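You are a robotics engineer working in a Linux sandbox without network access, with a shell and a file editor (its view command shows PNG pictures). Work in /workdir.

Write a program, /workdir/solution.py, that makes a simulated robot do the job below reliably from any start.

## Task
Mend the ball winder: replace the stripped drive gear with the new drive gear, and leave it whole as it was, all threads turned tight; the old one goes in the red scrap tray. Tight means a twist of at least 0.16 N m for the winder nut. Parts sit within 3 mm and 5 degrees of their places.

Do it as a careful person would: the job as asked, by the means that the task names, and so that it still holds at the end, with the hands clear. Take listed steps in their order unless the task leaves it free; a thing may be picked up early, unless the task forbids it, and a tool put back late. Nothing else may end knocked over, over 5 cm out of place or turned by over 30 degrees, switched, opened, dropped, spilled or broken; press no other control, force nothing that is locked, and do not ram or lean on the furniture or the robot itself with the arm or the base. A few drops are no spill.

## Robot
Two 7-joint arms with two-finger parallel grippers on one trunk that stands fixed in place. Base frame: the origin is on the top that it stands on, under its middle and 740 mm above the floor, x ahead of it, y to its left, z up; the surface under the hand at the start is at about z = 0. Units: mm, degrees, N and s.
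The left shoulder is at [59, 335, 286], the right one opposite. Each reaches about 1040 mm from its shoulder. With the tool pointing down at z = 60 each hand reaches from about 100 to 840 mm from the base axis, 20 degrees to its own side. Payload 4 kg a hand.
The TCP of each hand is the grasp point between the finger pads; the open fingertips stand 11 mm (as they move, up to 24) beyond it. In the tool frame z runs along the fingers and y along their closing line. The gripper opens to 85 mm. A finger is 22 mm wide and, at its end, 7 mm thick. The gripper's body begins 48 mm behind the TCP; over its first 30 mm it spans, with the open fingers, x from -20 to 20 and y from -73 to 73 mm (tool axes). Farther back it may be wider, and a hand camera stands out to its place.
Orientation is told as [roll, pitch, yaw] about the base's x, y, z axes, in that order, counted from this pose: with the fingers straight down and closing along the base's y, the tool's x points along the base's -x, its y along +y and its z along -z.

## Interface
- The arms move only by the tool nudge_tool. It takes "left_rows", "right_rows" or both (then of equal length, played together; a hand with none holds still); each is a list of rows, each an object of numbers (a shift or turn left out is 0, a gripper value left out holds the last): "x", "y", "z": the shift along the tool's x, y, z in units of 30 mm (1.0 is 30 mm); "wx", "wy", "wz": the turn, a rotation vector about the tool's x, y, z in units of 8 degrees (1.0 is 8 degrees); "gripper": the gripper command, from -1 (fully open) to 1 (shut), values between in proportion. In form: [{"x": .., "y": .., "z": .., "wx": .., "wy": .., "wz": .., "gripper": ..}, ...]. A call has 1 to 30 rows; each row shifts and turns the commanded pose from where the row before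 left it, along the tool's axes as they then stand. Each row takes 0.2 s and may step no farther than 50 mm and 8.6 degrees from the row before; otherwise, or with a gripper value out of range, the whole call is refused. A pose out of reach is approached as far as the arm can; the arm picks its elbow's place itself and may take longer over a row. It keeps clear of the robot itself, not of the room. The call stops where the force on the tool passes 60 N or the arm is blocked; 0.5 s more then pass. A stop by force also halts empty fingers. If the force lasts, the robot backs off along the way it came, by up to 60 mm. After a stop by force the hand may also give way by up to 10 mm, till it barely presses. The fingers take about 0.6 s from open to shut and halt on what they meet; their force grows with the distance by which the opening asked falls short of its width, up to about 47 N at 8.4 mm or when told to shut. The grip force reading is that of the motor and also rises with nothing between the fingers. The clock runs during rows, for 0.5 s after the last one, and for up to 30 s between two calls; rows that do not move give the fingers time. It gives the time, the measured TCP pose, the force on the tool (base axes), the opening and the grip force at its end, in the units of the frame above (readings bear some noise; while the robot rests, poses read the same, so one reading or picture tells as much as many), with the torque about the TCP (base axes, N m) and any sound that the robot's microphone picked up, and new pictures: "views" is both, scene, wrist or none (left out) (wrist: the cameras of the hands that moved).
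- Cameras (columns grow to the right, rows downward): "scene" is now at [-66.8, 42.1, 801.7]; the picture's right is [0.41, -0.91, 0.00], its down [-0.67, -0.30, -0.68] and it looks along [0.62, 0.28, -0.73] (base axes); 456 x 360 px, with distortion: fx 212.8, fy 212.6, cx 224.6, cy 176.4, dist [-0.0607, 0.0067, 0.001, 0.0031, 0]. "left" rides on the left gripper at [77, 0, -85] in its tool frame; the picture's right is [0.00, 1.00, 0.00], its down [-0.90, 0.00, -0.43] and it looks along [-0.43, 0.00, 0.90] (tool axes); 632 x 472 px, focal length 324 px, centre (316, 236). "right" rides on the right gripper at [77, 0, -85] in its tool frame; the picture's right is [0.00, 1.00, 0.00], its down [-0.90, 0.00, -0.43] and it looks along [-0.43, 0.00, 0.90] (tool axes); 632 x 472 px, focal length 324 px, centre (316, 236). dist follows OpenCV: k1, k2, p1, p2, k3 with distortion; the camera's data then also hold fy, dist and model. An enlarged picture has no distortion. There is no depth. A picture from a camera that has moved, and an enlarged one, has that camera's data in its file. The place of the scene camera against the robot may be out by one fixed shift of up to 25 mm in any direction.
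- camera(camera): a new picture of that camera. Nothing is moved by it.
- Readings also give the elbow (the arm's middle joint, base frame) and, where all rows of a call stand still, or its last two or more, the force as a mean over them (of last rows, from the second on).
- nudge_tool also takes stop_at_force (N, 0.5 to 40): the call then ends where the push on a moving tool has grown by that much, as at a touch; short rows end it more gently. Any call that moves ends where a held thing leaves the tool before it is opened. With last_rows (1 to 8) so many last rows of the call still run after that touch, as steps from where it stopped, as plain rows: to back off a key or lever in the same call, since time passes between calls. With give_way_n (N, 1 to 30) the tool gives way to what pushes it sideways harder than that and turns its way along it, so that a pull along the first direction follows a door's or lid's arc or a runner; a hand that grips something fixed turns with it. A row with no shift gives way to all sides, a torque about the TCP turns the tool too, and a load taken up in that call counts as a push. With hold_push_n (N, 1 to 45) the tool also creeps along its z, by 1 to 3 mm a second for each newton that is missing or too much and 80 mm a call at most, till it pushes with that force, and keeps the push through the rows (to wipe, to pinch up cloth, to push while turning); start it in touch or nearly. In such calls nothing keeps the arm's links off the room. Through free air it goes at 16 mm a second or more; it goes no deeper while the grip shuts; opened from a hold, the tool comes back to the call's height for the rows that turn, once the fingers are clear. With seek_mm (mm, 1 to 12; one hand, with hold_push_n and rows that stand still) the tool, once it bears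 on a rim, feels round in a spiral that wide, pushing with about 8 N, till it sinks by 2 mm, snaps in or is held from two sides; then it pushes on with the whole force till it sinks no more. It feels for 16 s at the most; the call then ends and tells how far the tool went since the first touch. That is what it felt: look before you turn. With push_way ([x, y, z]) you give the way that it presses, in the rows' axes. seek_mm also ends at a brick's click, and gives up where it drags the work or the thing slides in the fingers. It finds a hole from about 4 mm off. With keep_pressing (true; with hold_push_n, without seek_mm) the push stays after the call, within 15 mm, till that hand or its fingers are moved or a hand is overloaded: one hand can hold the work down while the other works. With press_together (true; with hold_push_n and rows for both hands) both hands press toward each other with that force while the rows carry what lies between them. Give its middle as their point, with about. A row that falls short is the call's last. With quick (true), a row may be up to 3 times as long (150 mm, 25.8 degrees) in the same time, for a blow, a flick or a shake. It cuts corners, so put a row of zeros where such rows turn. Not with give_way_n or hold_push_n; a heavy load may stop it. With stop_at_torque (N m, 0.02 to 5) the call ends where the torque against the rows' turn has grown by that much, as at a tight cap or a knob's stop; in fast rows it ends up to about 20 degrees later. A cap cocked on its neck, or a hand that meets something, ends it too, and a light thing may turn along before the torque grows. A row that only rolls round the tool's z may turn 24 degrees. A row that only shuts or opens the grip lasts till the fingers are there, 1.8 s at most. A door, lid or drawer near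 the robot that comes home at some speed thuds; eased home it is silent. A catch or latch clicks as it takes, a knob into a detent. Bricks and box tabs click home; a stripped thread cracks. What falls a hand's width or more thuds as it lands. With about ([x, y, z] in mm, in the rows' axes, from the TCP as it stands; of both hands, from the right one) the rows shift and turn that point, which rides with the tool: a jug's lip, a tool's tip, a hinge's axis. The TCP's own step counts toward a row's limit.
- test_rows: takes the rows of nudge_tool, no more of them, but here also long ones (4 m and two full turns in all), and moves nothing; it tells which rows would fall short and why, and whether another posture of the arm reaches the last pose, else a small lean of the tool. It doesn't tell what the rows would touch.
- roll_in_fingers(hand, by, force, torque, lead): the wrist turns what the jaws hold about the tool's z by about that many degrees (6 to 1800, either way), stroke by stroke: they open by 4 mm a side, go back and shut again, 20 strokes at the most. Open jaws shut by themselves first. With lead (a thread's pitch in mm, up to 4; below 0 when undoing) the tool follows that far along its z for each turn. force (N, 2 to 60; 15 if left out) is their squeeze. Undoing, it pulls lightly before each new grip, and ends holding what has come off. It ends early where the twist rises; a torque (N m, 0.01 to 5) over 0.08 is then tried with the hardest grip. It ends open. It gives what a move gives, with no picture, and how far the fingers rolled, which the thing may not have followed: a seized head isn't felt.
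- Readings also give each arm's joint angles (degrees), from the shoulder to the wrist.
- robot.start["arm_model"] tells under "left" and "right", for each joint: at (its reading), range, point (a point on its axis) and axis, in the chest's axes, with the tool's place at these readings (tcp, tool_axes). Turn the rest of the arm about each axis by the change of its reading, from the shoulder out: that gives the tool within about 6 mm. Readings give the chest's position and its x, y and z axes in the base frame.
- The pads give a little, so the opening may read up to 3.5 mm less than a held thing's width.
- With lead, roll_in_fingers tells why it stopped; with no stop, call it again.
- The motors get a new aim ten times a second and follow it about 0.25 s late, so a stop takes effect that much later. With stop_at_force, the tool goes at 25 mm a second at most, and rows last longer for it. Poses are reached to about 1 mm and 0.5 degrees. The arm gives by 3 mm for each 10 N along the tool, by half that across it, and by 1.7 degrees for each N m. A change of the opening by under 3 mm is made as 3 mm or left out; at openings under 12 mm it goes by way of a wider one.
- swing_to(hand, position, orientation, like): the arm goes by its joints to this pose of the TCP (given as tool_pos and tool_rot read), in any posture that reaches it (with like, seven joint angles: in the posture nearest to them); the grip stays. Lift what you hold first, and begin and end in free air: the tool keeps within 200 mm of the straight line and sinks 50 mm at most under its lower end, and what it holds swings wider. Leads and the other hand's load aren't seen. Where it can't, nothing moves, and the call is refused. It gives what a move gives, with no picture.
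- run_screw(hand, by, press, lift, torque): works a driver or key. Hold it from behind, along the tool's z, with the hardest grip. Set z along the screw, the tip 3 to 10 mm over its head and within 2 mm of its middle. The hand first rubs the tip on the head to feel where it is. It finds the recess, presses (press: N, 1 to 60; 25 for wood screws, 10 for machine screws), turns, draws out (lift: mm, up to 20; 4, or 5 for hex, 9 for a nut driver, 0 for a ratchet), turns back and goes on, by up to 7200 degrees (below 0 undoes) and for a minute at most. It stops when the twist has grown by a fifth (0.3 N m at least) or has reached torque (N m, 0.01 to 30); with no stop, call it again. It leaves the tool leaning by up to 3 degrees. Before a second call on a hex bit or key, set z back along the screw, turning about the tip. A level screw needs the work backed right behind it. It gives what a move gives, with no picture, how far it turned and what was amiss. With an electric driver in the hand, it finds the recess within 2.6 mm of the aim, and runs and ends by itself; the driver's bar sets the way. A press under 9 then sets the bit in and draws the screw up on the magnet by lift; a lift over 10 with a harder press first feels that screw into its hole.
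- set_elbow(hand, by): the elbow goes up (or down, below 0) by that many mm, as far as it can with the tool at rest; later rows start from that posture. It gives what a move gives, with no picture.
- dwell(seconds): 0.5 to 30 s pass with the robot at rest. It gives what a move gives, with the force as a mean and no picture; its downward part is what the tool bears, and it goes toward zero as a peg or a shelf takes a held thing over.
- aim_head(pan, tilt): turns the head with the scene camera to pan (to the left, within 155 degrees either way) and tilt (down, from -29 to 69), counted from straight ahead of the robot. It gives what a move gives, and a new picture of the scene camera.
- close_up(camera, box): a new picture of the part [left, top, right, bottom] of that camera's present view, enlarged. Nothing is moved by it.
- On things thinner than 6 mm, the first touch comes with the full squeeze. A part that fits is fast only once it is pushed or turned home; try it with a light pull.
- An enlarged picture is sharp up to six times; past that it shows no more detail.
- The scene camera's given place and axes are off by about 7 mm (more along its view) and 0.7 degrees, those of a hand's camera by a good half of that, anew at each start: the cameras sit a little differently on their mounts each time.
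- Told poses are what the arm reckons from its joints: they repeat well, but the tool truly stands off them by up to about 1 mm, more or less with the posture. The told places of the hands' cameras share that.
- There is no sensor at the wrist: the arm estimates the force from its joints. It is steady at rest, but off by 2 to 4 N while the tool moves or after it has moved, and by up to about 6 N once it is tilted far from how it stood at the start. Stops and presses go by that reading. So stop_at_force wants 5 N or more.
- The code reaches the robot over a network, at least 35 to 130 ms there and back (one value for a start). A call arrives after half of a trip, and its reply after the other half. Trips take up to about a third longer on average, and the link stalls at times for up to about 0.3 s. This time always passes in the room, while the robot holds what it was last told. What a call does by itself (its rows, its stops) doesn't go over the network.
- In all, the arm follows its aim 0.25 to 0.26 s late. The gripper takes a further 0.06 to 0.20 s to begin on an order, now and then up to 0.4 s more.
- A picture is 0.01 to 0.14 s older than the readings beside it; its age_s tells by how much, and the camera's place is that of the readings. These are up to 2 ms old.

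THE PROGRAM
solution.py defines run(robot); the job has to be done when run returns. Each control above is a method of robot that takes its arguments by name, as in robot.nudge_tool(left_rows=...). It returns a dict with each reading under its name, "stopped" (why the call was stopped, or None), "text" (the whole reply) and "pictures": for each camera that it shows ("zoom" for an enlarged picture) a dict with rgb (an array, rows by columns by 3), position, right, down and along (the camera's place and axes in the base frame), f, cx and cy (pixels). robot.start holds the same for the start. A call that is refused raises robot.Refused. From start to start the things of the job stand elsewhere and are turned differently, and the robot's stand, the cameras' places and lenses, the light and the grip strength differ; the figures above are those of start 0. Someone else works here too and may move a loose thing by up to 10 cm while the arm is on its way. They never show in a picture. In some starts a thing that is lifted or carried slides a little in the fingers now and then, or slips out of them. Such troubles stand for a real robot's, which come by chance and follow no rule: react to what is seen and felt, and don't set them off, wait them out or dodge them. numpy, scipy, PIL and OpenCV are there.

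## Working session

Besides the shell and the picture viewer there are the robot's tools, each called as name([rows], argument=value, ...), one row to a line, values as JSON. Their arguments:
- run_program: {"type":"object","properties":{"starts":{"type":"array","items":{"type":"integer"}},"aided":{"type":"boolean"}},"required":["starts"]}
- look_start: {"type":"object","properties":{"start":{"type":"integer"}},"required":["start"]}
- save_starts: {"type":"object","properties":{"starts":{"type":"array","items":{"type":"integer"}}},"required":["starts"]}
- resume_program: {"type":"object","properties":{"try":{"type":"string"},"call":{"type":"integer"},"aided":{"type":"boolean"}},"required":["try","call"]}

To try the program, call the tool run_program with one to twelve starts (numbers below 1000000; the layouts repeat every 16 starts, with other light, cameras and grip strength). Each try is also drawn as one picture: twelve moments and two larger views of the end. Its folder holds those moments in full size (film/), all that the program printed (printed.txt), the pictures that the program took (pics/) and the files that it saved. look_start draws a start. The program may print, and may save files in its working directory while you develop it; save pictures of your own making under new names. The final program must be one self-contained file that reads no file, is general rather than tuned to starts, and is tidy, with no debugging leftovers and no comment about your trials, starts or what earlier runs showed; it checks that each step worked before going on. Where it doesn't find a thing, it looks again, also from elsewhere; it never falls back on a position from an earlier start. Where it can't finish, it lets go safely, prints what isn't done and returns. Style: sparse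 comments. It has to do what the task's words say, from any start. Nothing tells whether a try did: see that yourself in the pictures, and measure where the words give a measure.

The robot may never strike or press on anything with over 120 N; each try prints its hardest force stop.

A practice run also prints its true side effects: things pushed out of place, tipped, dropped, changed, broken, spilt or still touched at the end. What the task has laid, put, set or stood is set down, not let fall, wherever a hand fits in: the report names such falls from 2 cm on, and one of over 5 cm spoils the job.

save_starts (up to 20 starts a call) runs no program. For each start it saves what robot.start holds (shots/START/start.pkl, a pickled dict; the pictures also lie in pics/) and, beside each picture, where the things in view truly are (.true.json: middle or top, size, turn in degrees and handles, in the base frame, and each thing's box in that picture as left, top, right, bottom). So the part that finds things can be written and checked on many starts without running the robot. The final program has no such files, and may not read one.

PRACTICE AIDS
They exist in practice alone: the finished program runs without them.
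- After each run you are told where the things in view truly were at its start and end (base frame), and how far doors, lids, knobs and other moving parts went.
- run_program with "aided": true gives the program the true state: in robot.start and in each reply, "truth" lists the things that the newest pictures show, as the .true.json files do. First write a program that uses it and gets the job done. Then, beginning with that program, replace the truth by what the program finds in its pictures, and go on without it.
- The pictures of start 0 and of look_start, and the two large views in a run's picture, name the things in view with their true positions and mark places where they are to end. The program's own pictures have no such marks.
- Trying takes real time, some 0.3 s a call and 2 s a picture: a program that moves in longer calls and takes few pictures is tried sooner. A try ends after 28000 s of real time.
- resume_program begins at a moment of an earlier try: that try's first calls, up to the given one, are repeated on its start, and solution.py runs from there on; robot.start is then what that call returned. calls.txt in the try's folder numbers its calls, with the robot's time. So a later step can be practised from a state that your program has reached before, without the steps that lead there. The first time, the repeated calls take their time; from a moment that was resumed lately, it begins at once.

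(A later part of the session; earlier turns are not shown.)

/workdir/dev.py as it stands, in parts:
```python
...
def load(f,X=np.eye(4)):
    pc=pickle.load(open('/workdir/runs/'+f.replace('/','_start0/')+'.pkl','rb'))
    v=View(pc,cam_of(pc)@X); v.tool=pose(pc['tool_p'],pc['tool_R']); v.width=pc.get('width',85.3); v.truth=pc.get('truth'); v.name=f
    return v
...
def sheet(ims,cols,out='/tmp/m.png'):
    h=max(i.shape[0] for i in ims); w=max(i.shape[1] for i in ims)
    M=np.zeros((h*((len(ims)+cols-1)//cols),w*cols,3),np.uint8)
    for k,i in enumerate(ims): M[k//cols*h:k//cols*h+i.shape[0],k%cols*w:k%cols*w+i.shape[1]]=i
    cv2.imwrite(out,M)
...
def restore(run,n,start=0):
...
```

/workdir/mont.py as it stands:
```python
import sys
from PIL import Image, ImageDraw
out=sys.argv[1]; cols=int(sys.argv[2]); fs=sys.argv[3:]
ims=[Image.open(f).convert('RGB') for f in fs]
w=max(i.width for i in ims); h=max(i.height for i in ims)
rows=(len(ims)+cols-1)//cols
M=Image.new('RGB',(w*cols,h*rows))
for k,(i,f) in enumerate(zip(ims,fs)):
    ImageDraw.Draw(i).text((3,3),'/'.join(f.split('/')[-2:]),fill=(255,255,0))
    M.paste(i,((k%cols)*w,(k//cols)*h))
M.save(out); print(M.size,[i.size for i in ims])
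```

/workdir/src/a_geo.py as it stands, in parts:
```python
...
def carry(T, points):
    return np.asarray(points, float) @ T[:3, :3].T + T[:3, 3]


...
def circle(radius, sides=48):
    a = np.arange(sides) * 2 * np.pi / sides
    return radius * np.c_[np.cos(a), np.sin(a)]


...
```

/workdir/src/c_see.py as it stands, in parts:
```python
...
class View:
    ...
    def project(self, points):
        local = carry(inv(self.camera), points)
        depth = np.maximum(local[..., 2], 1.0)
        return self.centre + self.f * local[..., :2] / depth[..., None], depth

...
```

run_program(starts=[0,7,10], aided=true)

```text
start 0: the program ran to its end; ended at 469 s after 269 calls; force stops 0; side effects: none; picture: runs/021_start0/film.png
truly, at the start (base frame, mm): new drive gear middle [892.0, 602.0, 34.0], turned 140.0 degrees; winder bridge middle [693.0, 453.0, 57.0], turned -135.0 degrees; winder crank middle [656.0, 415.0, 88.0], turned -135.0 degrees; winder bobbin middle [742.0, 502.0, 103.0], turned -135.0 degrees; winder nut middle [672.0, 431.0, 86.0], turned -135.0 degrees; stripped drive gear middle [672.0, 431.0, 54.0], turned -135.0 degrees; red scrap tray top [488.0, 247.0, 15.0], turned 45.0 degrees; scrap tray middle [488.0, 247.0, 22.0], turned -135.0 degrees
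truly, at the end (base frame, mm): new drive gear middle [672.0, 431.0, 54.0], turned 135.0 degrees; winder bridge middle [353.0, 386.0, 17.0], turned -135.0 degrees; winder crank middle [545.0, 573.0, 34.0], turned -135.0 degrees; winder bobbin middle [657.0, 629.0, 49.0], turned -135.0 degrees; winder nut middle [580.0, 509.0, 19.0], turned -47.0 degrees; stripped drive gear middle [488.0, 247.0, 38.0], turned -135.0 degrees; red scrap tray top [488.0, 247.0, 15.0], turned 45.0 degrees; scrap tray middle [488.0, 247.0, 22.0], turned -135.0 degrees
231.76] roll -0 slack 408 cpu 15.8
 395.9 LOOK L39 [-251.71  287.81  214.16] roll 106 slack 376 cpu 16.0
 399.1    STOP None  F [-1.9, -0.5, 3.8] g 85.3  ['left hand out of reach, approached as far as the arm can: row 10 (row 10: joint 4 at its end (1 is at the shoulder); short by 4.0 mm and 2.0 degrees)']
bridge: the hand did not get to its place; trying again
 399.1 RECOVER bridge
 399.1    release width 85.3
 401.5 FIND bridge
 401.5 EXAMINE bridge
 407.2 LOOK L40 [-287.86  216.75  232.76] roll -0 slack 406 cpu 16.2
 412.5 LOOK L41 [-251.64  287.59  214.06] roll 106 slack 376 cpu 16.3
 415.9    STOP None  F [-1.0, -0.5, 2.7] g 85.3  ['left hand out of reach, approached as far as the arm can: row 10 (row 10: joint 4 at its end (1 is at the shoulder); short by 4.0 mm and 2.0 degrees)']
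bridge: the hand did not get to its place; trying again
 415.9 RECOVER bridge
 415.9    release width 85.3
 418.3 FIND bridge
 418.3 EXAMINE bridge
 423.9 LOOK L42 [-288.28  217.17  233.56] roll -0 slack 406 cpu 16.5
 429.3 LOOK L43 [-252.06  288.3   213.16] roll 105 slack 377 cpu 16.6
 432.5    STOP None  F [-2.1, 0.3, 3.3] g 85.3  ['left hand out of reach, approached as far as the arm can: row 10 (row 10: joint 4 at its end (1 is at the shoulder); short by 4.0 mm and 2.0 degrees)']
bridge: the hand did not get to its place; trying again
 432.5 RECOVER bridge
 432.5    release width 85.3
 434.8 FIND bridge
 434.8 EXAMINE bridge
 440.5 LOOK L44 [-287.86  216.75  232.76] roll 0 slack 407 cpu 16.8
 445.8 LOOK L45 [-251.21  288.87  214.56] roll 105 slack 374 cpu 16.9
 449.1    STOP None  F [-1.4, 0.9, 2.6] g 85.3  ['left hand out of reach, approached as far as the arm can: row 10 (row 10: joint 4 at its end (1 is at the shoulder); short by 4.0 mm and 2.0 degrees)']
bridge: the hand did not get to its place; trying again
 449.1 RECOVER bridge
 449.1    release width 85.3
 451.5 FIND bridge
 451.5 EXAMINE bridge
 457.1 LOOK L46 [-287.57  217.03  232.16] roll -0 slack 407 cpu 17.1
 462.5 LOOK L47 [-251.71  287.81  214.06] roll 105 slack 376 cpu 17.3
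 465.8    STOP None  F [-0.7, 0.7, 2.6] g 85.3  ['left hand out of reach, approached as far as the arm can: row 10 (row 10: joint 4 at its end (1 is at the shoulder); short by 4.0 mm and 2.0 degrees)']
bridge: the hand did not get to its place; trying again
Stopped: the bridge could not be moved to its place. Not done: fit the bridge; fit the crank; fit and tighten the nut; fit the bobbin; check the tray.
 465.8    release width 85.3

start 7: the program ran to its end; ended at 582 s after 311 calls; force stops 0; side effects: none; picture: runs/021_start7/film.png
truly, at the start (base frame, mm): new drive gear middle [885.0, 598.0, 34.0], turned -129.0 degrees; winder bridge middle [693.0, 453.0, 57.0], turned -135.0 degrees; winder crank middle [656.0, 415.0, 88.0], turned -135.0 degrees; winder bobbin middle [742.0, 502.0, 103.0], turned -135.0 degrees; stripped drive gear middle [672.0, 431.0, 54.0], turned -135.0 degrees; red scrap tray top [488.0, 247.0, 15.0], turned 45.0 degrees; winder board middle [651.0, 495.0, 11.0], turned -135.0 degrees; ball winder base middle [693.0, 453.0, 70.0], turned -135.0 degrees
truly, at the end (base frame, mm): new drive gear middle [672.0, 431.0, 54.0], turned -135.0 degrees; winder bridge middle [693.0, 452.0, 57.0], turned -135.0 degrees; winder crank middle [656.0, 415.0, 88.0], turned -134.0 degrees; winder bobbin middle [742.0, 502.0, 103.0], turned -135.0 degrees; winder nut middle [672.0, 431.0, 86.0], turned -62.0 degrees; stripped drive gear middle [488.0, 248.0, 38.0], turned -135.0 degrees; red scrap tray top [488.0, 248.0, 15.0], turned 45.0 degrees; scrap tray middle [488.0, 248.0, 22.0], turned -135.0 degrees; yellow baby jumper middle [681.0, 84.0, 29.0], its own corners (two of the hem, then the upper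 outer ends) [[702.0, 163.0, 6.0], [649.0, -41.0, 9.0], [738.0, 69.0, 8.0], [731.0, 74.0, 5.0]], the middle of its top edge [747.0, 98.0, 19.0], 21% lying open; finishing basket middle [672.0, 71.0, 40.0], turned -135.0 degrees; ball winder base middle [693.0, 452.0, 70.0], turned -135.0 degrees; winder board middle [651.0, 495.0, 11.0], turned -135.0 degrees
v bobbin True score 0.73 seen 1088 paint 0.90 share 1.00 [100.42 150.04   0.02   0.06  -0.02   0.25]
 547.9    measure bobbin True [100.42 150.04   0.02   0.06  -0.02   0.25] ERR [ 0.9   0.15 -1.42] yaw 0.2 tilt 0
 550.3       moved True to z 69.6 err [-0.03 -0.33 -0.23] 0.27 F [-1.8, 0.9, 1.5]
 551.3       moved True to z 63.6 err [0.37 0.17 0.17] 0.42 F [-1.7, 2.5, 1.8]
 553.6       moved True to z 76.0 err [ 0.2 -0.5  0.3] 0.00 F [-1.1, 1.2, -0.4]
 553.6 INSTALL bobbin
 557.7 LOOK L45 [ 64.22   4.73 157.94] roll 2 slack 146 cpu 19.5
 557.7    held bobbin True 0.75 change [ 0.02  0.06 -0.04] [-0.03 -0.08 -0.04] ERR [ 0.47  0.16 -1.49] yaw 0.3 tilt 0
 557.7    winder 0.75 730 [ 0.17  0.09 -0.62  0.01  0.01  0.2 ]
 559.1       moved True to z 153.9 err [ 0.36 -0.11 -0.04] 0.39 F [-0.7, 2.3, 1.1]
 559.9       moved True to z 150.4 err [-1.14  0.39 -0.34] 0.14 F [-1.1, 0.3, -0.7]
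 561.5    lower gap 2.9 F [-3.2, -0.3, 4.2] lateral [ 0.18 -0.66]
 563.7 LOOK L46 [ 64.15   3.25 155.04] roll 2 slack 146 cpu 19.8
 563.7    held bobbin True 0.74 change [-0.   -0.1  -0.01] [-0.08  0.   -0.05] ERR [ 0.34  0.12 -1.39] yaw 0.3 tilt 0
 563.7    winder 0.72 764 [-0.05  0.2  -0.65  0.01  0.01  0.16]
 564.9       moved True to z 153.8 err [ 0.84 -0.92  0.21] 0.63 F [-1.2, 1.5, -0.7]
 565.7       moved True to z 150.3 err [0.04 0.68 0.01] 0.23 F [-0.9, 1.2, 1.3]
 567.4    lower gap -0.8 F [-0.6, 0.3, 0.1] lateral [0.31 0.05]
 570.0    lower gap 0.8 F [1.4, -0.9, 4.1] lateral [0.46 0.07]
 570.0    release width 37.0
 573.8 LOOK L47 [ 62.73   5.23 158.04] roll 1 slack 147 cpu 20.1
 573.8    winder 0.74 1938 [ 0.44  0.14 -0.31  0.04 -0.01  0.1 ]
 573.8    conv bobbin True score 0.77 seen 1081 paint 0.91 share 1.00 [69.71  0.63 53.94 -0.01 -0.16  0.01]
 573.8    measure bobbin True [69.71  0.63 53.94 -0.01 -0.16  0.01] ERR [ 0.44 -0.   -1.5 ] yaw -0.0 tilt 0
 579.3 LOOK L48 [-313.04   35.74  227.94] roll -0 slack 331 cpu 20.6
 579.3    conv scrap tray True score 0.90 seen 375 paint 0.69 share 0.65 [-290.19   -0.14    0.32   -0.04    0.03    0.07]
 579.3    measure scrap tray True [-290.19   -0.14    0.32   -0.04    0.03    0.07] ERR [-0.14 -0.6  -0.62] yaw 0.0 tilt 0
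 579.3    conv stripped drive gear True score 0.70 seen 415 paint 0.78 share 1.00 [-289.43   -0.34    3.99   -0.1    -0.06    0.22]
 579.3    measure stripped drive gear True [-289.43   -0.34    3.99   -0.1    -0.06    0.22] ERR [ 0.58 -0.78 -0.95] yaw 0.2 tilt 0
The winder is mended.
 579.3    release width 85.1

start 10: the program ran to its end; ended at 542 s after 293 calls; force stops 0; side effects: none; picture: runs/021_start10/film.png
truly, at the start (base frame, mm): new drive gear middle [871.0, 645.0, 34.0], turned -64.0 degrees; winder bridge middle [658.0, 488.0, 57.0], turned -135.0 degrees; winder crank middle [620.0, 450.0, 88.0], turned -135.0 degrees; winder bobbin middle [707.0, 537.0, 103.0], turned -135.0 degrees; winder nut middle [636.0, 467.0, 86.0], turned -135.0 degrees; stripped drive gear middle [636.0, 467.0, 54.0], turned -135.0 degrees; red scrap tray top [453.0, 283.0, 15.0], turned 45.0 degrees; scrap tray middle [453.0, 283.0, 22.0], turned -135.0 degrees; winder board middle [615.0, 530.0, 11.0], turned -135.0 degrees; ball winder base middle [658.0, 488.0, 70.0], turned -135.0 degrees
truly, at the end (base frame, mm): new drive gear middle [636.0, 466.0, 54.0], turned -41.0 degrees; winder bridge middle [658.0, 488.0, 57.0], turned -135.0 degrees; winder crank middle [622.0, 449.0, 88.0], turned -130.0 degrees; winder bobbin middle [707.0, 537.0, 103.0], turned -135.0 degrees; stripped drive gear middle [453.0, 283.0, 38.0], turned -135.0 degrees; red scrap tray top [453.0, 283.0, 15.0], turned 45.0 degrees; scrap tray middle [453.0, 283.0, 22.0], turned -135.0 degrees; yellow baby jumper middle [646.0, 119.0, 29.0], its own corners (two of the hem, then the upper outer ends) [[667.0, 199.0, 6.0], [614.0, -6.0, 9.0], [702.0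, 104.0, 8.0], [696.0, 109.0, 5.0]], the middle of its top edge [712.0, 133.0, 19.0], 21% lying open; finishing basket middle [636.0, 106.0, 40.0], turned -135.0 degrees; ball winder base middle [657.0, 488.0, 70.0], turned -135.0 degrees; winder board middle [615.0, 530.0, 11.0], turned -135.0 degrees
lse [100.14 149.91   0.3    0.02  -0.11   0.07] ERR [-82.76  29.11  -0.62] yaw 0.1 tilt 0
 509.8    conv bobbin True score 0.71 seen 307 paint 0.93 share 1.00 [183.83 121.08   0.05   0.11  -0.15 -90.  ]
 509.8    search bobbin True ERR [ 0.89  0.31 -0.87] yaw 0.0 tilt 0
 509.8    plan bobbin lean 25 w 37 slants 25 25 rolls 0 13 end [ 70.11  -0.34  54.01   0.01  -0.02 -90.07]
 513.1 LOOK L44 [176.05 123.2  107.22] roll 0 slack 126 cpu 19.0
 513.1    conv bobbin True score 0.79 seen 1108 paint 0.93 share 1.00 [183.61 121.03   0.55   0.07  -0.04 -89.82]
 513.1    measure bobbin True [183.61 121.03   0.55   0.07  -0.04 -89.82] ERR [ 0.72  0.23 -0.37] yaw 0.2 tilt 0
 515.9       moved True to z 70.1 err [-0.19  0.07 -0.66] 0.32 F [-2.7, 0.9, -0.3]
 516.9       moved True to z 64.1 err [-0.19  0.17  0.24] 0.38 F [-2.6, 1.7, 0.0]
 519.8       moved True to z 76.5 err [-0.1  0.2  0.4] 0.00 F [-2.0, 0.4, -2.0]
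 519.8 INSTALL bobbin
 524.0 LOOK L45 [ 63.18   1.73 158.82] roll 13 slack 166 cpu 19.4
 524.0    held bobbin True 0.67 change [-0.06  0.08 -0.05] [0.29 0.25 0.26] ERR [ 1.22  0.4  -0.19] yaw 0.2 tilt 0
 524.0    winder 0.54 604 [ 0.19  0.02 -0.02 -0.04 -0.    0.08]
 525.4       moved True to z 154.6 err [-0.41  0.32 -0.15] 0.30 F [-1.8, 0.2, 1.1]
 526.2       moved True to z 151.1 err [ 0.39 -0.88 -0.35] 0.27 F [-2.5, 2.0, -0.3]
 527.8    lower gap -0.7 F [-0.9, 0.1, -0.5] lateral [-0.19 -0.09]
 530.3    lower gap 0.7 F [-2.2, -0.5, 0.7] lateral [-0.09 -0.19]
 530.3    release width 36.7
 534.0 LOOK L46 [ 62.26   2.5  159.42] roll 13 slack 164 cpu 19.7
 534.0    winder 0.60 2008 [-0.37 -0.32  0.08 -0.13 -0.05  0.06]
 534.0    conv bobbin True score 0.74 seen 1112 paint 0.93 share 1.00 [ 69.63  -0.03  54.54   0.04  -0.17 -89.94]
 534.0    measure bobbin True [ 69.63  -0.03  54.54   0.04  -0.17 -89.94] ERR [ 0.64  0.08 -0.38] yaw 0.1 tilt 0
 539.7 LOOK L47 [-315.81   33.53  227.92] roll -0 slack 364 cpu 20.2
 539.7    conv scrap tray True score 0.77 seen 372 paint 0.79 share 0.65 [-290.3     0.1    -0.06   -0.      0.02    0.04]
 539.7    measure scrap tray True [-290.3     0.1    -0.06   -0.      0.02    0.04] ERR [ 0.01 -0.1  -0.48] yaw 0.1 tilt 0
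 539.7    conv stripped drive gear True score 0.64 seen 409 paint 0.93 share 1.00 [-289.76   -0.51    4.09   -0.22   -0.02   -0.16]
 539.7    measure stripped drive gear True [-289.76   -0.51    4.09   -0.22   -0.02   -0.16] ERR [ 0.53 -0.62 -0.34] yaw -0.1 tilt 0
The winder is mended.
 539.7    release width 85.3
```

```bash
cd /workdir && grep -n "trying\|STOP\|NOT free\|False" runs/021_start0/printed.txt | head -30; echo; grep -n "trying\|STOP\|NOT free\|False" runs/021_start7/printed.txt | head -30; echo; grep -n "trying\|STOP\|NOT free\|False" runs/021_start10/printed.txt | head -30
```

```text
150: 291.9    STOP stopped in row 10 (left hand): the force on the tool changed by as much as was asked; the   F [-3.5, 0.8, 0.0] g 22.3  []
171: 315.7    conv bridge False score 0.11 seen 338 paint 0.02 share 0.84 [-239.47  149.87   -0.09   -0.      0.     -1.15]
172: 315.7    measure bridge False [-239.86  149.37   -0.59   -0.      0.19   -0.24] ERR [ 47.81 -44.25  -0.95] yaw -0.2 tilt 0
175:bridge: there is no way to take the bridge; trying again
182: 332.6    STOP None  F [-0.9, -0.1, 2.0] g 85.3  ['left hand out of reach, approached as far as the arm can: row 10 (row 10: joint 4 at its end (1 is at the shoulder); short by 4.0 mm and 2.0 degrees)']
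183:bridge: the hand did not get to its place; trying again
190: 349.2    STOP None  F [-1.5, -0.3, 3.3] g 85.3  ['left hand out of reach, approached as far as the arm can: row 10 (row 10: joint 4 at its end (1 is at the shoulder); short by 4.0 mm and 2.0 degrees)']
191:bridge: the hand did not get to its place; trying again
198: 366.0    STOP None  F [-2.5, 0.7, 2.5] g 85.3  ['left hand out of reach, approached as far as the arm can: row 10 (row 10: joint 4 at its end (1 is at the shoulder); short by 5.0 mm and 2.0 degrees)']
199:bridge: the hand did not get to its place; trying again
206: 382.6    STOP None  F [-0.4, -0.5, 3.1] g 85.3  ['left hand out of reach, approached as far as the arm can: row 10 (row 10: joint 4 at its end (1 is at the shoulder); short by 4.0 mm and 2.0 degrees)']
207:bridge: the hand did not get to its place; trying again
214: 399.1    STOP None  F [-1.9, -0.5, 3.8] g 85.3  ['left hand out of reach, approached as far as the arm can: row 10 (row 10: joint 4 at its end (1 is at the shoulder); short by 4.0 mm and 2.0 degrees)']
215:bridge: the hand did not get to its place; trying again
222: 415.9    STOP None  F [-1.0, -0.5, 2.7] g 85.3  ['left hand out of reach, approached as far as the arm can: row 10 (row 10: joint 4 at its end (1 is at the shoulder); short by 4.0 mm and 2.0 degrees)']
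223:bridge: the hand did not get to its place; trying again
230: 432.5    STOP None  F [-2.1, 0.3, 3.3] g 85.3  ['left hand out of reach, approached as far as the arm can: row 10 (row 10: joint 4 at its end (1 is at the shoulder); short by 4.0 mm and 2.0 degrees)']
231:bridge: the hand did not get to its place; trying again
238: 449.1    STOP None  F [-1.4, 0.9, 2.6] g 85.3  ['left hand out of reach, approached as far as the arm can: row 10 (row 10: joint 4 at its end (1 is at the shoulder); short by 4.0 mm and 2.0 degrees)']
239:bridge: the hand did not get to its place; trying again
246: 465.8    STOP None  F [-0.7, 0.7, 2.6] g 85.3  ['left hand out of reach, approached as far as the arm can: row 10 (row 10: joint 4 at its end (1 is at the shoulder); short by 4.0 mm and 2.0 degrees)']
247:bridge: the hand did not get to its place; trying again

265: 523.2    STOP the twist at the wrist rose to the torque asked for  F [-0.1, 1.0, 0.5] g 41.2 41.0 []
266: 534.9    STOP the twist at the wrist rose to the torque asked for  F [-1.1, -0.1, 1.0] g 41.2 1.0 []

247: 497.5    STOP the twist at the wrist rose to the torque asked for  F [-2.0, -0.9, -0.4] g 41.0 2.0 []
260: 509.8    conv bobbin False score 0.01 seen 1084 paint 0.01 share 1.00 [101.05 149.28  -0.     0.     0.   -21.39]
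261: 509.8    measure bobbin False [100.14 149.91   0.3    0.02  -0.11   0.07] ERR [-82.76  29.11  -0.62] yaw 0.1 tilt 0
```

```bash
cd /workdir && sed -n 128,184p runs/021_start0/printed.txt; python3 mont.py /tmp/m.png 2 runs/021_start0/L027.jpg runs/021_start0/L028.jpg runs/021_start0/L029.jpg runs/021_start0/L030.jpg
```

```text
 260.9    plan new drive gear lean 35 w 24 slants 35 35 rolls 6 -39 end [-30.32   0.26  19.88   0.01  -0.03 -89.98]
 267.3 LOOK L24 [236.48 -29.    80.46] roll 6 slack 46 cpu 11.3
 267.3    conv new drive gear True score 0.62 seen 880 paint 0.83 share 0.75 [246.94 -34.9    0.12   0.03  -0.02 -36.54]
 267.3    square [22 20 14 10  9  7  7  6  6  8 10 15 20 23 80]
 267.3    measure new drive gear True [246.94 -34.9    0.12   0.02  -0.02   5.46] ERR [ 0.76 -0.03 -0.24] yaw 0.5 tilt 0
 267.3    plan new drive gear lean 35 w 24 slants 35 35 rolls 3 6 end [-30.32   0.26  19.88  -0.01  -0.03   0.02]
 268.6       moved True to z 80.5 err [ 0.4  -0.37  0.3 ] 0.34 F [-1.7, -1.2, 2.2]
 270.8       moved True to z 44.7 err [ 0.5   0.03 -0.45] 0.30 F [-1.4, -0.5, 1.6]
 271.8       moved True to z 38.7 err [-0.6   0.23  0.25] 0.30 F [-1.5, -0.1, 2.1]
 275.5       moved True to z 67.2 err [-0.3   0.2   0.89] 0.10 F [-1.7, 0.0, 1.4]
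 275.5 INSTALL new drive gear
 282.2 LOOK L25 [-39.56   5.13 128.96] roll 6 slack 289 cpu 11.7
 282.2    square [10  8  8 13 19 21 63 21 18 12  8  8  8  7  8]
 282.2    held new drive gear True 0.57 change [-3.91 -0.04  5.5 ] [ 1.59 -0.01  1.  ] ERR [ 0.87 -0.29 -0.73] yaw 0.3 tilt 0
 282.2    winder 0.64 287 [ 0.37 -0.12 -0.31 -0.04  0.01 -0.01]
 285.5 LOOK L26 [-41.33   4.92 128.76] roll 13 slack 285 cpu 12.9
 285.5    square [ 9 10  8 10 14 19 22 68 21 20 13  9  9  8  9]
 285.5    held new drive gear True 0.68 change [0.03 0.02 0.02] [ 0.06  0.01 -0.08] ERR [ 0.41  0.04 -0.86] yaw -0.1 tilt 0
 285.5    winder 0.61 294 [ 0.14 -0.21 -0.16 -0.02 -0.   -0.01]
 286.9       moved True to z 124.6 err [-0.07  0.53 -0.05] 0.06 F [-2.0, -0.3, 2.6]
 287.7       moved True to z 121.1 err [-0.57  0.13 -0.45] 0.06 F [-1.9, -0.4, 2.2]
 289.3    lower gap -1.1 F [-0.9, -0.9, 0.9] lateral [ 0.24 -0.12]
 291.9    STOP stopped in row 10 (left hand): the force on the tool changed by as much as was asked; the   F [-3.5, 0.8, 0.0] g 22.3  []
 293.4    lower gap 34.9 F [-2.0, 0.6, -0.8] lateral [ 0.05 -0.23]
 296.8 LOOK L27 [-40.69   4.57 128.96] roll 13 slack 285 cpu 13.2
 296.8    square [ 9 10  8  9 13 20 23 69 23 19 14  8  8  9 10]
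 296.8    held new drive gear True 0.67 change [-0.07 -0.04  0.05] [ 0.04  0.01 -0.06] ERR [-0.32 -0.29 -0.56] yaw -0.2 tilt 0
 296.8    winder 0.63 287 [ 0.21  0.   -0.25 -0.02  0.01  0.01]
 298.0       moved True to z 129.0 err [-0.15 -0.46  0.2 ] 0.12 F [-1.5, 1.6, -0.7]
 299.0       moved True to z 124.4 err [ 0.15  0.24 -0.38] 0.41 F [-1.9, -0.1, 1.4]
 299.8       moved True to z 120.9 err [0.35 0.44 0.02] 0.10 F [-2.5, 0.0, -0.4]
 301.6    lower gap -0.7 F [-1.2, -0.3, 1.6] lateral [-0.59 -0.08]
 305.9    lower gap -0.1 F [0.9, 0.2, 3.3] lateral [ 0.53 -0.46]
 305.9    release width 22.3
 309.8 LOOK L28 [-43.1    5.56  99.16] roll 13 slack 294 cpu 13.5
 309.8    winder 0.56 1552 [ 0.32 -0.29 -0.26  0.    0.05  0.11]
 309.8    conv new drive gear True score 0.70 seen 891 paint 0.76 share 0.75 [-30.47  -0.07  20.17  -0.06   0.02  -0.22]
 309.8    square [ 7  8  7 10 15 19 21 68 22 18 15 11  7  7  7]
 309.8    measure new drive gear True [-30.47  -0.07  20.17  -0.06   0.02  -0.22] ERR [-0.16  0.13 -0.19] yaw -0.2 tilt 0
 309.8 PUT_ON bridge
 309.8 PICK bridge
 309.8    plan bridge lean 0 w 42 slants 0 0 rolls 36 35 end [ 0.35 -0.29 39.74  0.    0.05  0.11]
 315.7 LOOK L29 [-240.14  148.65   64.16] roll 37 slack 357 cpu 13.9
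 315.7    conv bridge False score 0.11 seen 338 paint 0.02 share 0.84 [-239.47  149.87   -0.09   -0.      0.     -1.15]
 315.7    measure bridge False [-239.86  149.37   -0.59   -0.      0.19   -0.24] ERR [ 47.81 -44.25  -0.95] yaw -0.2 tilt 0
 315.7    conv bridge True score 0.45 seen 367 paint 0.79 share 0.72 [-251.32  194.06   -0.87   -0.11   -0.06 -179.56]
 315.7    search bridge True ERR [36.34  0.44 -1.23] yaw -179.6 tilt 0
bridge: there is no way to take the bridge; trying again
 315.7 RECOVER bridge
 315.7    release width 57.7
 319.2 FIND bridge
 319.2 EXAMINE bridge
 323.4 LOOK L30 [-287.57  217.17  232.16] roll -0 slack 408 cpu 14.5
 328.9 LOOK L31 [-252.06  287.59  215.06] roll 106 slack 375 cpu 14.7
 332.6    STOP None  F [-0.9, -0.1, 2.0] g 85.3  ['left hand out of reach, approached as far as the arm can: row 10 (row 10: joint 4 at its end (1 is at the shoulder); short by 4.0 mm and 2.0 degrees)']
bridge: the hand did not get to its place; trying again
 332.6 RECOVER bridge
(2528, 944) [(1264, 472), (1264, 472), (632, 472), (1264, 472)]
```

```bash
cd /workdir && sed -n 150,262p runs/021_start10/printed.txt | grep -v moved
```

```text
 290.8    lower gap -1.1 F [-1.2, 0.9, -2.3] lateral [-0.41 -0.23]
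 295.9    lower gap 0.1 F [0.6, -1.0, 1.5] lateral [0.03 0.04]
 295.9    release width 22.7
 299.9 LOOK L27 [-39.63   2.79  99.22] roll 17 slack 313 cpu 12.5
 299.9    winder 0.53 1595 [-0.03 -0.43  0.13 -0.02 -0.02  0.14]
 299.9    conv new drive gear True score 0.72 seen 914 paint 0.73 share 0.75 [-30.04  -0.4   20.15  -0.11  -0.09   0.58]
 299.9    square [ 6  7  7  9 14 19 21 68 22 18 14  9  7  5  5]
 299.9    measure new drive gear True [-30.04  -0.4   20.15  -0.11  -0.09   0.58] ERR [ 1.43 -0.38 -0.27] yaw -0.4 tilt 0
 299.9 PUT_ON bridge
 299.9 PICK bridge
 299.9    plan bridge lean 0 w 42 slants 0 0 rolls 29 31 end [-0.04 -0.41 40.13 -0.02 -0.02  0.14]
 307.1 LOOK L28 [-238.93  150.71   64.02] roll 29 slack 386 cpu 13.0
 307.1    conv bridge True score 0.72 seen 363 paint 0.94 share 0.86 [-239.88  149.96   -1.16   -0.      0.16   -0.03]
 307.1    measure bridge True [-239.88  149.96   -1.16   -0.      0.16   -0.03] ERR [ 0.13 -0.82 -1.59] yaw 0.0 tilt 0
 313.0 INSTALL bridge
 318.6 LOOK L29 [ -0.32  -0.35 117.12] roll 31 slack 102 cpu 13.1
 318.6    held bridge True 0.74 change [-0.11  0.01 -0.02] [ 0.01  0.16 -0.15] ERR [-0.11 -0.51 -0.74] yaw 0.4 tilt 0
 318.6    winder 0.86 326 [-0.87 -0.08  0.1   0.03  0.05  0.12]
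 323.5    lower gap -0.6 F [1.1, 1.1, 0.9] lateral [ 0.05 -0.41]
 325.1    lower gap -0.5 F [-1.0, 1.4, 3.4] lateral [ 0.22 -0.05]
 325.1    release width 42.1
 328.7 LOOK L30 [ -0.74   0.64 106.02] roll 31 slack 105 cpu 13.3
 328.7    winder 0.71 1100 [-0.71  0.06 -0.09 -0.   -0.01  0.2 ]
 328.7    conv bridge True score 0.80 seen 361 paint 0.94 share 0.83 [-0.55  0.08 39.9   0.16  0.04  0.31]
 328.7    measure bridge True [-0.55  0.08 39.9   0.16  0.04  0.31] ERR [-0.15  0.06 -0.52] yaw 0.3 tilt 0
 328.7 PUT_ON crank
 332.9 LOOK L31 [-92.5   38.18 162.62] roll 0 slack 341 cpu 13.5
 332.9    winder 0.63 1987 [ 0.3  -0.5   0.24 -0.01 -0.01  0.18]
 332.9    conv new drive gear True score 0.70 seen 786 paint 0.64 share 0.67 [-29.86  -0.28  21.18  -0.07  -0.07   0.62]
 332.9    square [ 8  9  9 13 13 13 21 56 20 18 16 12 10 10  7]
 332.9    measure new drive gear True [-29.86  -0.28  21.18  -0.07  -0.07   0.62] ERR [ 0.91 -0.98  0.76] yaw -0.3 tilt 0
 332.9 PICK crank
 332.9    plan crank lean 0 w 30 slants 0 0 rolls 14 34 end [-29.71  -0.59  54.23  -0.01  -0.01   0.62]
 337.8 LOOK L32 [-11.64 189.59  64.42] roll 13 slack 194 cpu 14.0
 337.8    conv crank True score 0.87 seen 547 paint 0.84 share 1.00 [  2.74 189.9   -0.51   0.01   0.02   0.04]
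 337.8    measure crank True [  2.74 189.9   -0.51   0.01   0.02   0.04] ERR [ 0.1  -0.35 -0.92] yaw 0.1 tilt 0
 343.1 INSTALL crank
 347.4 LOOK L33 [-45.65  -1.24 114.22] roll 34 slack 137 cpu 14.2
 347.4    held crank True 0.64 change [ 0.18 -0.36  0.01] [-0.62  0.15 -0.08] ERR [-0.43 -0.19 -1.11] yaw 0.6 tilt 1
 347.4    winder 0.76 1365 [-0.53 -0.18 -0.83 -0.02 -0.03  0.21]
 351.9    lower gap -1.5 F [-1.3, 0.0, 2.3] lateral [-0.12 -0.2 ]
 353.5    lower gap 0.1 F [-1.7, 0.6, 5.4] lateral [ 0.15 -0.57]
 353.5    release width 29.9
 357.1 LOOK L34 [-45.01  -0.32 120.32] roll 34 slack 138 cpu 14.5
 357.1    winder 0.50 2051 [-0.41 -0.63 -0.61 -0.01 -0.06  0.14]
 357.1    conv crank True score 0.79 seen 544 paint 0.85 share 1.00 [-30.5   -1.01  54.03  -0.15  -2.     0.39]
 357.1    measure crank True [-30.5   -1.01  54.03  -0.15  -2.     0.39] ERR [ 0.13 -0.43 -1.17] yaw 0.4 tilt 2
 357.1 PUT_ON nut
 357.1 PICK nut
 357.1    plan nut lean 0 w 28 slants 0 0 rolls -8 2 end [-30.49  -0.69  72.75  -0.01  -0.06   0.09]
 362.3 LOOK L35 [-39.76 119.39  67.22] roll -8 slack 197 cpu 14.9
 362.3    conv nut True score 0.73 seen 378 paint 0.82 share 1.00 [-39.78 119.75   0.26  -0.     0.01   0.07]
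 362.3    measure nut True [-39.78 119.75   0.26  -0.     0.01   0.07] ERR [ 0.12 -0.49 -0.67] yaw -9.9 tilt 0
 368.4 INSTALL nut
 372.5 LOOK L36 [-30.09  -0.68 117.72] roll 3 slack 127 cpu 15.1
 372.5    held nut True 0.63 change [ 0.07 -0.25  0.01] [-0.31  0.16  0.14] ERR [-0.06  0.09 -0.11] yaw -10.9 tilt 0
 372.5    winder 0.55 1939 [-0.28 -0.24 -0.34  0.01 -0.04  0.17]
 376.0    lower gap 3.4 F [-4.1, 0.4, 7.5] lateral [ 0.36 -0.23]
 378.2 LOOK L37 [-29.31  -0.19 114.22] roll 3 slack 128 cpu 15.4
 378.2    held nut True 0.62 change [0.02 0.07 0.01] [-0.09 -0.    0.16] ERR [-0.09 -0.23 -0.78] yaw -10.9 tilt 0
 378.2    winder 0.55 1936 [-0.55 -0.24 -0.41  0.01 -0.05  0.19]
 381.0    lower gap -0.2 F [-0.8, 1.4, 1.9] lateral [ 0.49 -0.49]
 382.2    lower gap 0.1 F [0.6, 1.3, 2.6] lateral [0.38 0.13]
 382.2    release width 27.4
 386.0 LOOK L38 [-31.01   0.38 141.72] roll 3 slack 122 cpu 15.8
 386.0    winder 0.59 2193 [-0.62  0.11 -0.66  0.   -0.04  0.2 ]
 386.0    conv nut True score 0.77 seen 374 paint 0.73 share 1.00 [-31.23   0.22  73.08  -0.09   0.15   0.15]
 386.0    measure nut True [-31.23   0.22  73.08  -0.09   0.15   0.15] ERR [ 0.29  0.21 -0.85] yaw -11.8 tilt 0
 389.3 LOOK L39 [-30.44   0.09 135.32] roll 32 slack 121 cpu 16.1
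 389.3    winder 0.61 2029 [-0.41 -0.2  -0.62 -0.01 -0.    0.17]
 389.3    conv nut True score 0.67 seen 382 paint 0.65 share 1.00 [-30.62  -0.11  73.26  -0.    -0.62   0.12]
 389.3    nut height 6.88
 389.3 SPIN 19
 481.5 LOOK L40 [-30.58  -0.61 135.82] roll 32 slack 121 cpu 16.5
 481.5    winder 0.38 1978 [-0.57  0.09 -0.13  0.01 -0.01  0.13]
 481.5    conv nut True score 0.64 seen 372 paint 0.61 share 1.00 [-30.61  -0.01  66.79  -0.16  -0.39   0.08]
 481.5    nut height -0.07
 497.5    STOP the twist at the wrist rose to the torque asked for  F [-2.0, -0.9, -0.4] g 41.0 2.0 []
 500.5 LOOK L41 [-30.44   0.24 129.92] roll 32 slack 122 cpu 16.9
 500.5    winder 0.50 1906 [-0.49  0.06 -0.06  0.01 -0.01  0.11]
 500.5    conv nut True score 0.63 seen 382 paint 0.63 share 1.00 [-30.56  -0.05  66.84  -0.01  -0.41   0.06]
 500.5    nut height -0.09
 500.5 PUT_ON bobbin
 505.0 LOOK L42 [  4.73  34.36 167.72] roll -0 slack 258 cpu 17.3
 505.0    winder 0.56 1815 [ 0.13 -0.4  -0.01 -0.   -0.02  0.04]
 505.0    conv pinion True score 0.71 seen 374 paint 0.00 share 0.00 [69.93 -0.37 20.84 -0.12 -0.1  -0.07]
 505.0    measure pinion True [69.93 -0.37 20.84 -0.12 -0.1  -0.07] 
 505.0 PICK bobbin
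 505.0    plan bobbin lean 25 w 37 slants 25 25 rolls -0 13 end [70.11 -0.34 54.01 -0.   -0.02 -0.07]
 509.8 LOOK L43 [ 92.7  151.47 103.32] roll -0 slack 211 cpu 18.0
 509.8    conv bobbin False score 0.01 seen 1084 paint 0.01 share 1.00 [101.05 149.28  -0.     0.     0.   -21.39]
 509.8    measure bobbin False [100.14 149.91   0.3    0.02  -0.11   0.07] ERR [-82.76  29.11  -0.62] yaw 0.1 tilt 0
 509.8    conv bobbin True score 0.71 seen 307 paint 0.93 share 1.00 [183.83 121.08   0.05   0.11  -0.15 -90.  ]
```

View /tmp/m.png

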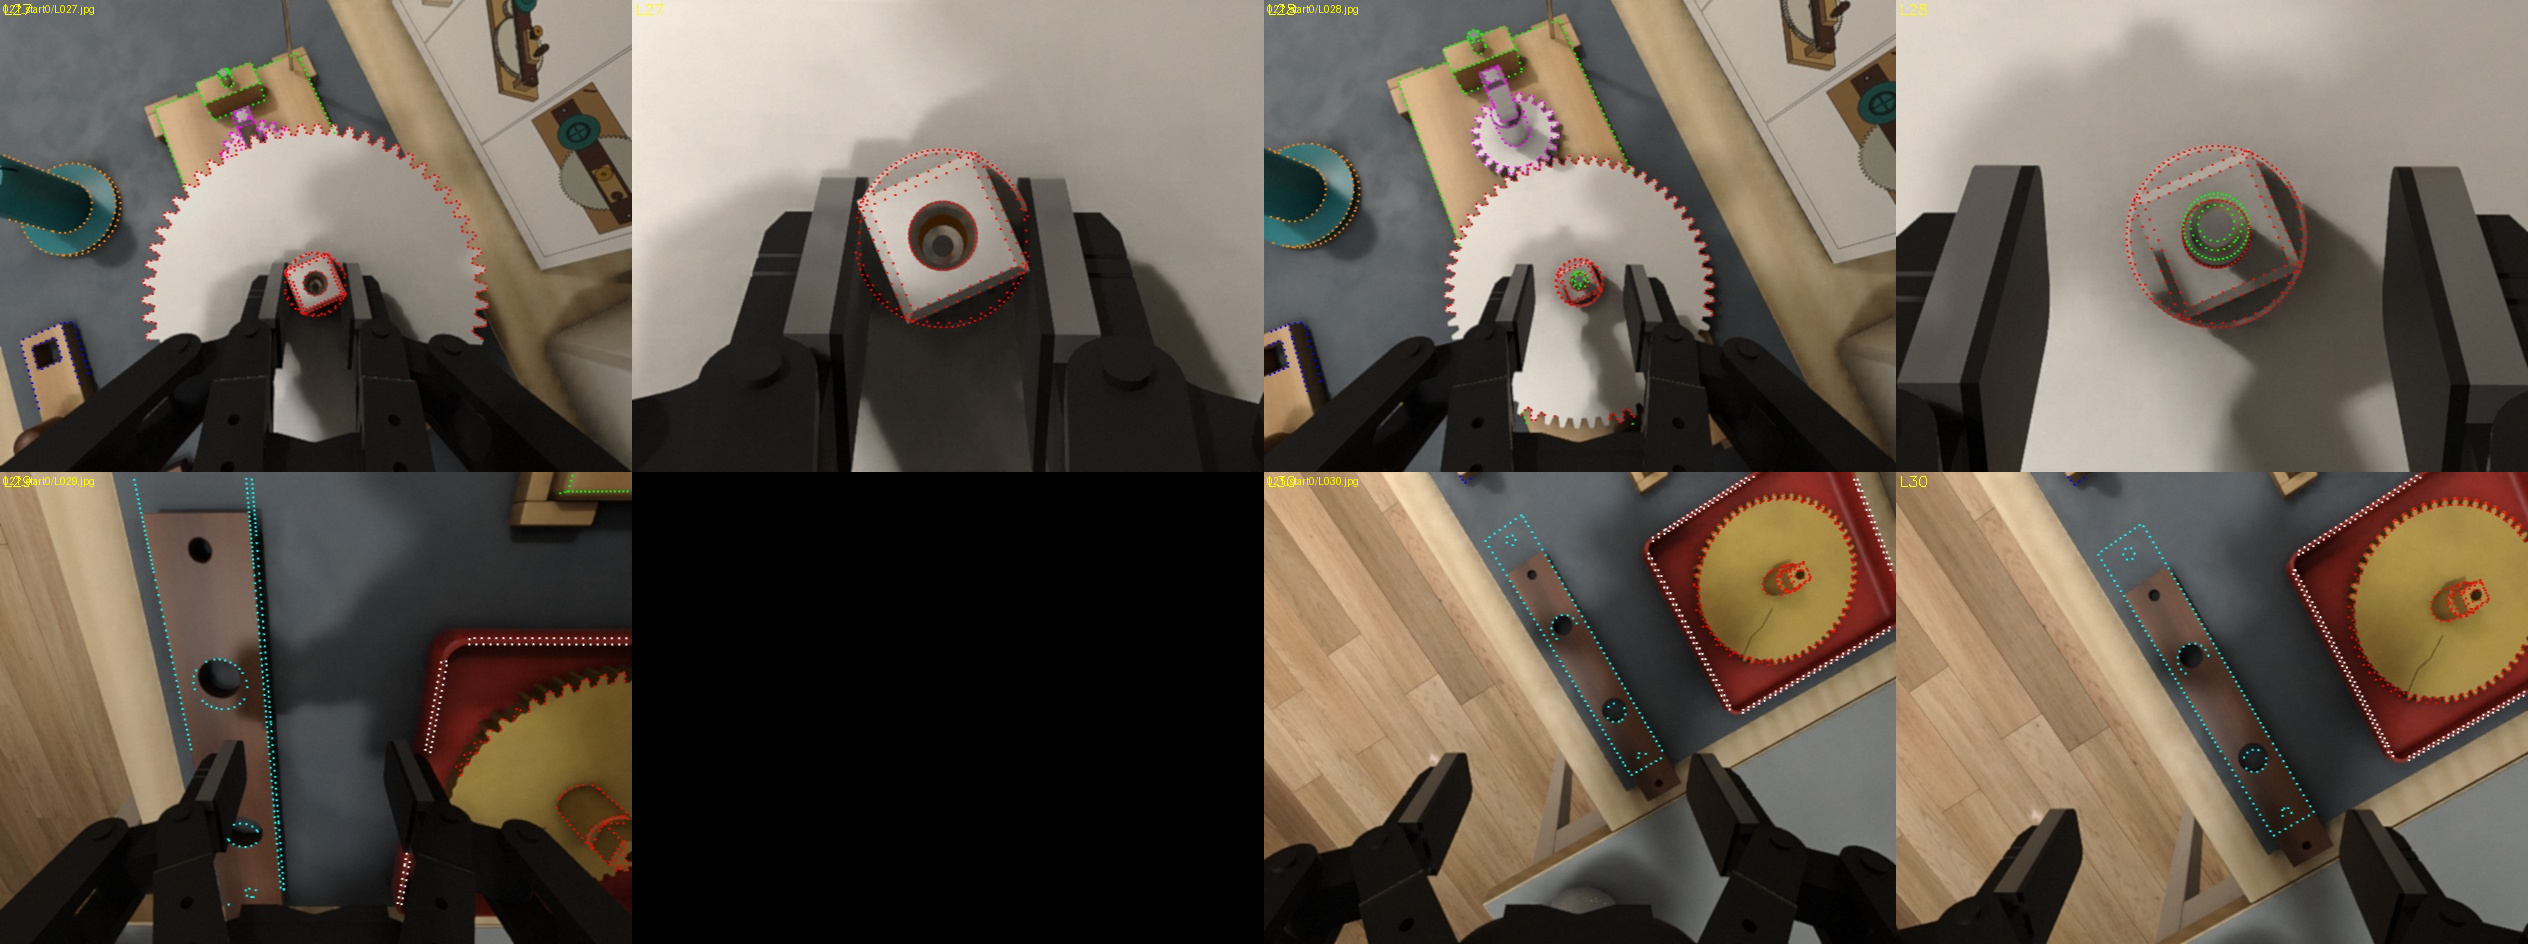

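```bash
cd /workdir && python3 - <<'EOF'
import json,glob
seen=set()
for f in sorted(glob.glob('shots/0/pics/*.true.json'))+sorted(glob.glob('shots/10/pics/*.true.json')):
    d=json.load(open(f)); d=d['things'] if isinstance(d,dict) else d
    for x in d:
        k=(f.split('/')[1],x['name'])
        if k in seen: continue
        seen.add(k); print(f.split('/')[1],{a:b for a,b in x.items() if a!='box'})
EOF
python3 - <<'EOF'
import cv2
a=cv2.imread('/workdir/shots/0/pics/000_scene.png'); a=cv2.resize(a,None,fx=2.5,fy=2.5,interpolation=cv2.INTER_CUBIC); cv2.imwrite('/tmp/m.png',a)
EOF
```

```text
0 {'name': 'new drive gear', 'centre': [892.0, 602.0, 34.0], 'size': [150.0, 150.0, 46.0], 'yaw': 140.0, 'tilt': 0, 'foot_top_z': [11.0, 57.0]}
0 {'name': 'winder bridge', 'centre': [693.0, 453.0, 57.0], 'size': [276.0, 42.0, 12.0], 'yaw': -135.0, 'tilt': 0, 'foot_top_z': [51.0, 63.0]}
0 {'name': 'winder crank', 'centre': [656.0, 415.0, 88.0], 'size': [76.0, 30.0, 46.0], 'yaw': -135.0, 'tilt': 2, 'foot_top_z': [63.0, 112.0]}
0 {'name': 'winder bobbin', 'centre': [742.0, 502.0, 103.0], 'size': [72.0, 72.0, 75.0], 'yaw': -135.0, 'tilt': 0, 'foot_top_z': [65.0, 140.0]}
0 {'name': 'winder nut', 'centre': [672.0, 431.0, 86.0], 'size': [28.0, 28.0, 15.0], 'yaw': -135.0, 'tilt': 0, 'foot_top_z': [78.0, 93.0]}
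0 {'name': 'stripped drive gear', 'centre': [672.0, 431.0, 54.0], 'size': [150.0, 150.0, 46.0], 'yaw': -135.0, 'tilt': 0, 'foot_top_z': [31.0, 77.0]}
0 {'name': 'red scrap tray', 'top': [488.0, 247.0, 15.0], 'size': [180.0, 180.0], 'yaw': 45.0}
0 {'name': 'scrap tray', 'centre': [488.0, 247.0, 22.0], 'size': [190.0, 190.0, 22.0], 'yaw': -135.0, 'tilt': 0, 'foot_top_z': [11.0, 33.0]}
10 {'name': 'new drive gear', 'centre': [871.0, 645.0, 34.0], 'size': [150.0, 150.0, 46.0], 'yaw': -64.0, 'tilt': 0, 'foot_top_z': [11.0, 57.0]}
10 {'name': 'winder bridge', 'centre': [658.0, 488.0, 57.0], 'size': [276.0, 42.0, 12.0], 'yaw': -135.0, 'tilt': 0, 'foot_top_z': [51.0, 63.0]}
10 {'name': 'winder crank', 'centre': [620.0, 450.0, 88.0], 'size': [76.0, 30.0, 46.0], 'yaw': -135.0, 'tilt': 2, 'foot_top_z': [63.0, 112.0]}
10 {'name': 'winder bobbin', 'centre': [707.0, 537.0, 103.0], 'size': [72.0, 72.0, 75.0], 'yaw': -135.0, 'tilt': 0, 'foot_top_z': [65.0, 140.0]}
10 {'name': 'winder nut', 'centre': [636.0, 467.0, 86.0], 'size': [28.0, 28.0, 15.0], 'yaw': -135.0, 'tilt': 0, 'foot_top_z': [78.0, 93.0]}
10 {'name': 'stripped drive gear', 'centre': [636.0, 467.0, 54.0], 'size': [150.0, 150.0, 46.0], 'yaw': -135.0, 'tilt': 0, 'foot_top_z': [31.0, 77.0]}
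10 {'name': 'red scrap tray', 'top': [453.0, 283.0, 15.0], 'size': [180.0, 180.0], 'yaw': 45.0}
10 {'name': 'scrap tray', 'centre': [453.0, 283.0, 22.0], 'size': [190.0, 190.0, 22.0], 'yaw': -135.0, 'tilt': 0, 'foot_top_z': [11.0, 33.0]}
10 {'name': 'winder board', 'centre': [615.0, 530.0, 11.0], 'size': [820.0, 340.0, 21.0], 'yaw': -135.0, 'tilt': 0, 'foot_top_z': [0.0, 21.0]}
10 {'name': 'ball winder base', 'centre': [658.0, 488.0, 70.0], 'size': [290.0, 120.0, 117.0], 'yaw': -135.0, 'tilt': 0, 'foot_top_z': [11.0, 128.0]}
```

View /tmp/m.png

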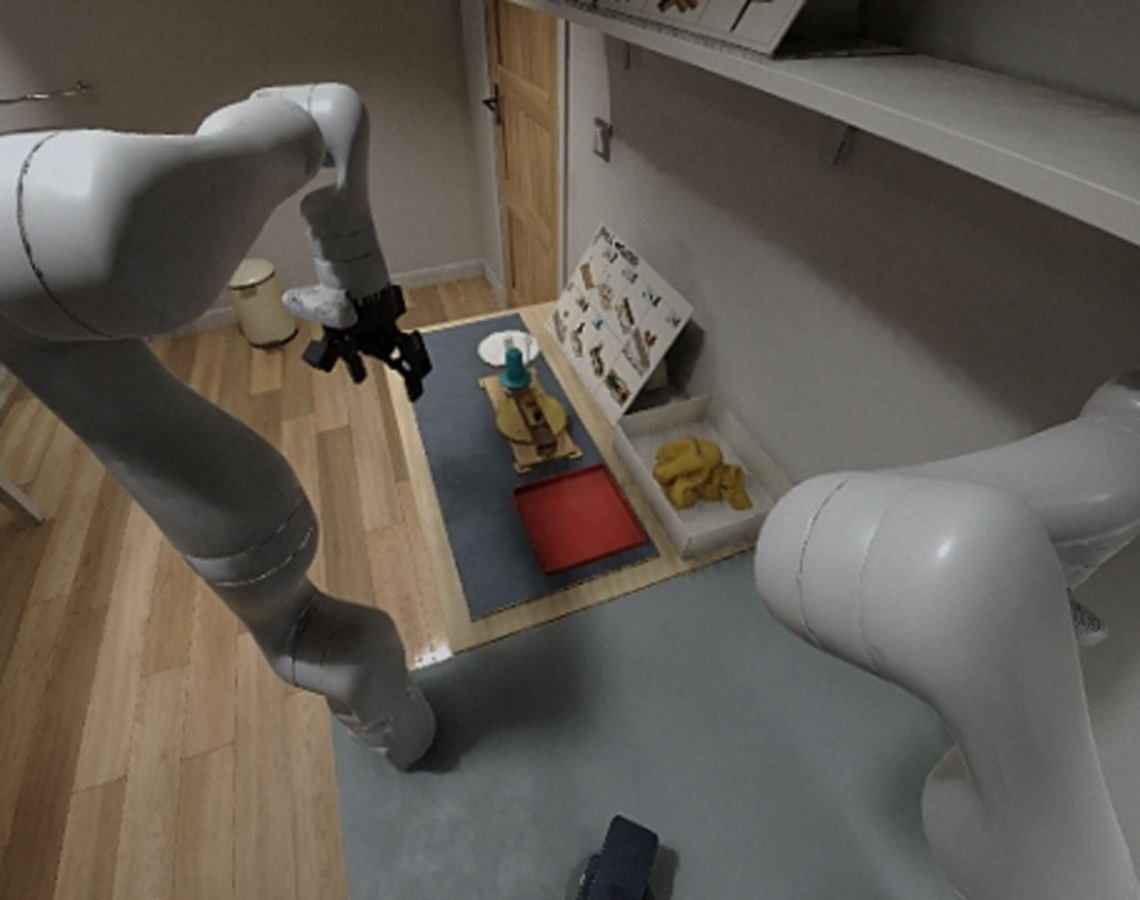

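```bash
cd /workdir && cat > /tmp/t2.py <<'EOF'
exec(open('/workdir/dev.py').read())
ims=[]
for run,n,st in (('021_start0',31,0),('021_start0',29,0),('021_start0',2,0),('021_start0',3,0),('021_start0',14,0),('021_start0',6,0)):
    j,b,v=restore(run,n,st); view=v[0]
    im=cv2.resize(view.rgb.astype(np.uint8)[:,:,::-1],None,fx=1.3,fy=1.3,interpolation=cv2.INTER_CUBIC)
    for (u0,u1,v0,v1,z),c in (((-410,410,-110,230,0),(0,255,0)),((-400,400,-100,220,0),(255,0,255))):
        P=[(u,vv,z) for u in np.arange(u0,u1+1,10) for vv in (v0,v1)]+[(u,vv,z) for u in (u0,u1) for vv in np.arange(v0,v1+1,10)]
        px,d=view.project(carry(b.home,P))
        for p,dd in zip(px,d):
            if dd>20: cv2.circle(im,(int((p[0]+.5)*1.3),int((p[1]+.5)*1.3)),1,c,-1)
    ims.append(im)
sheet(ims,3)
EOF
python3 /tmp/t2.py
```

```text
(no output)
```

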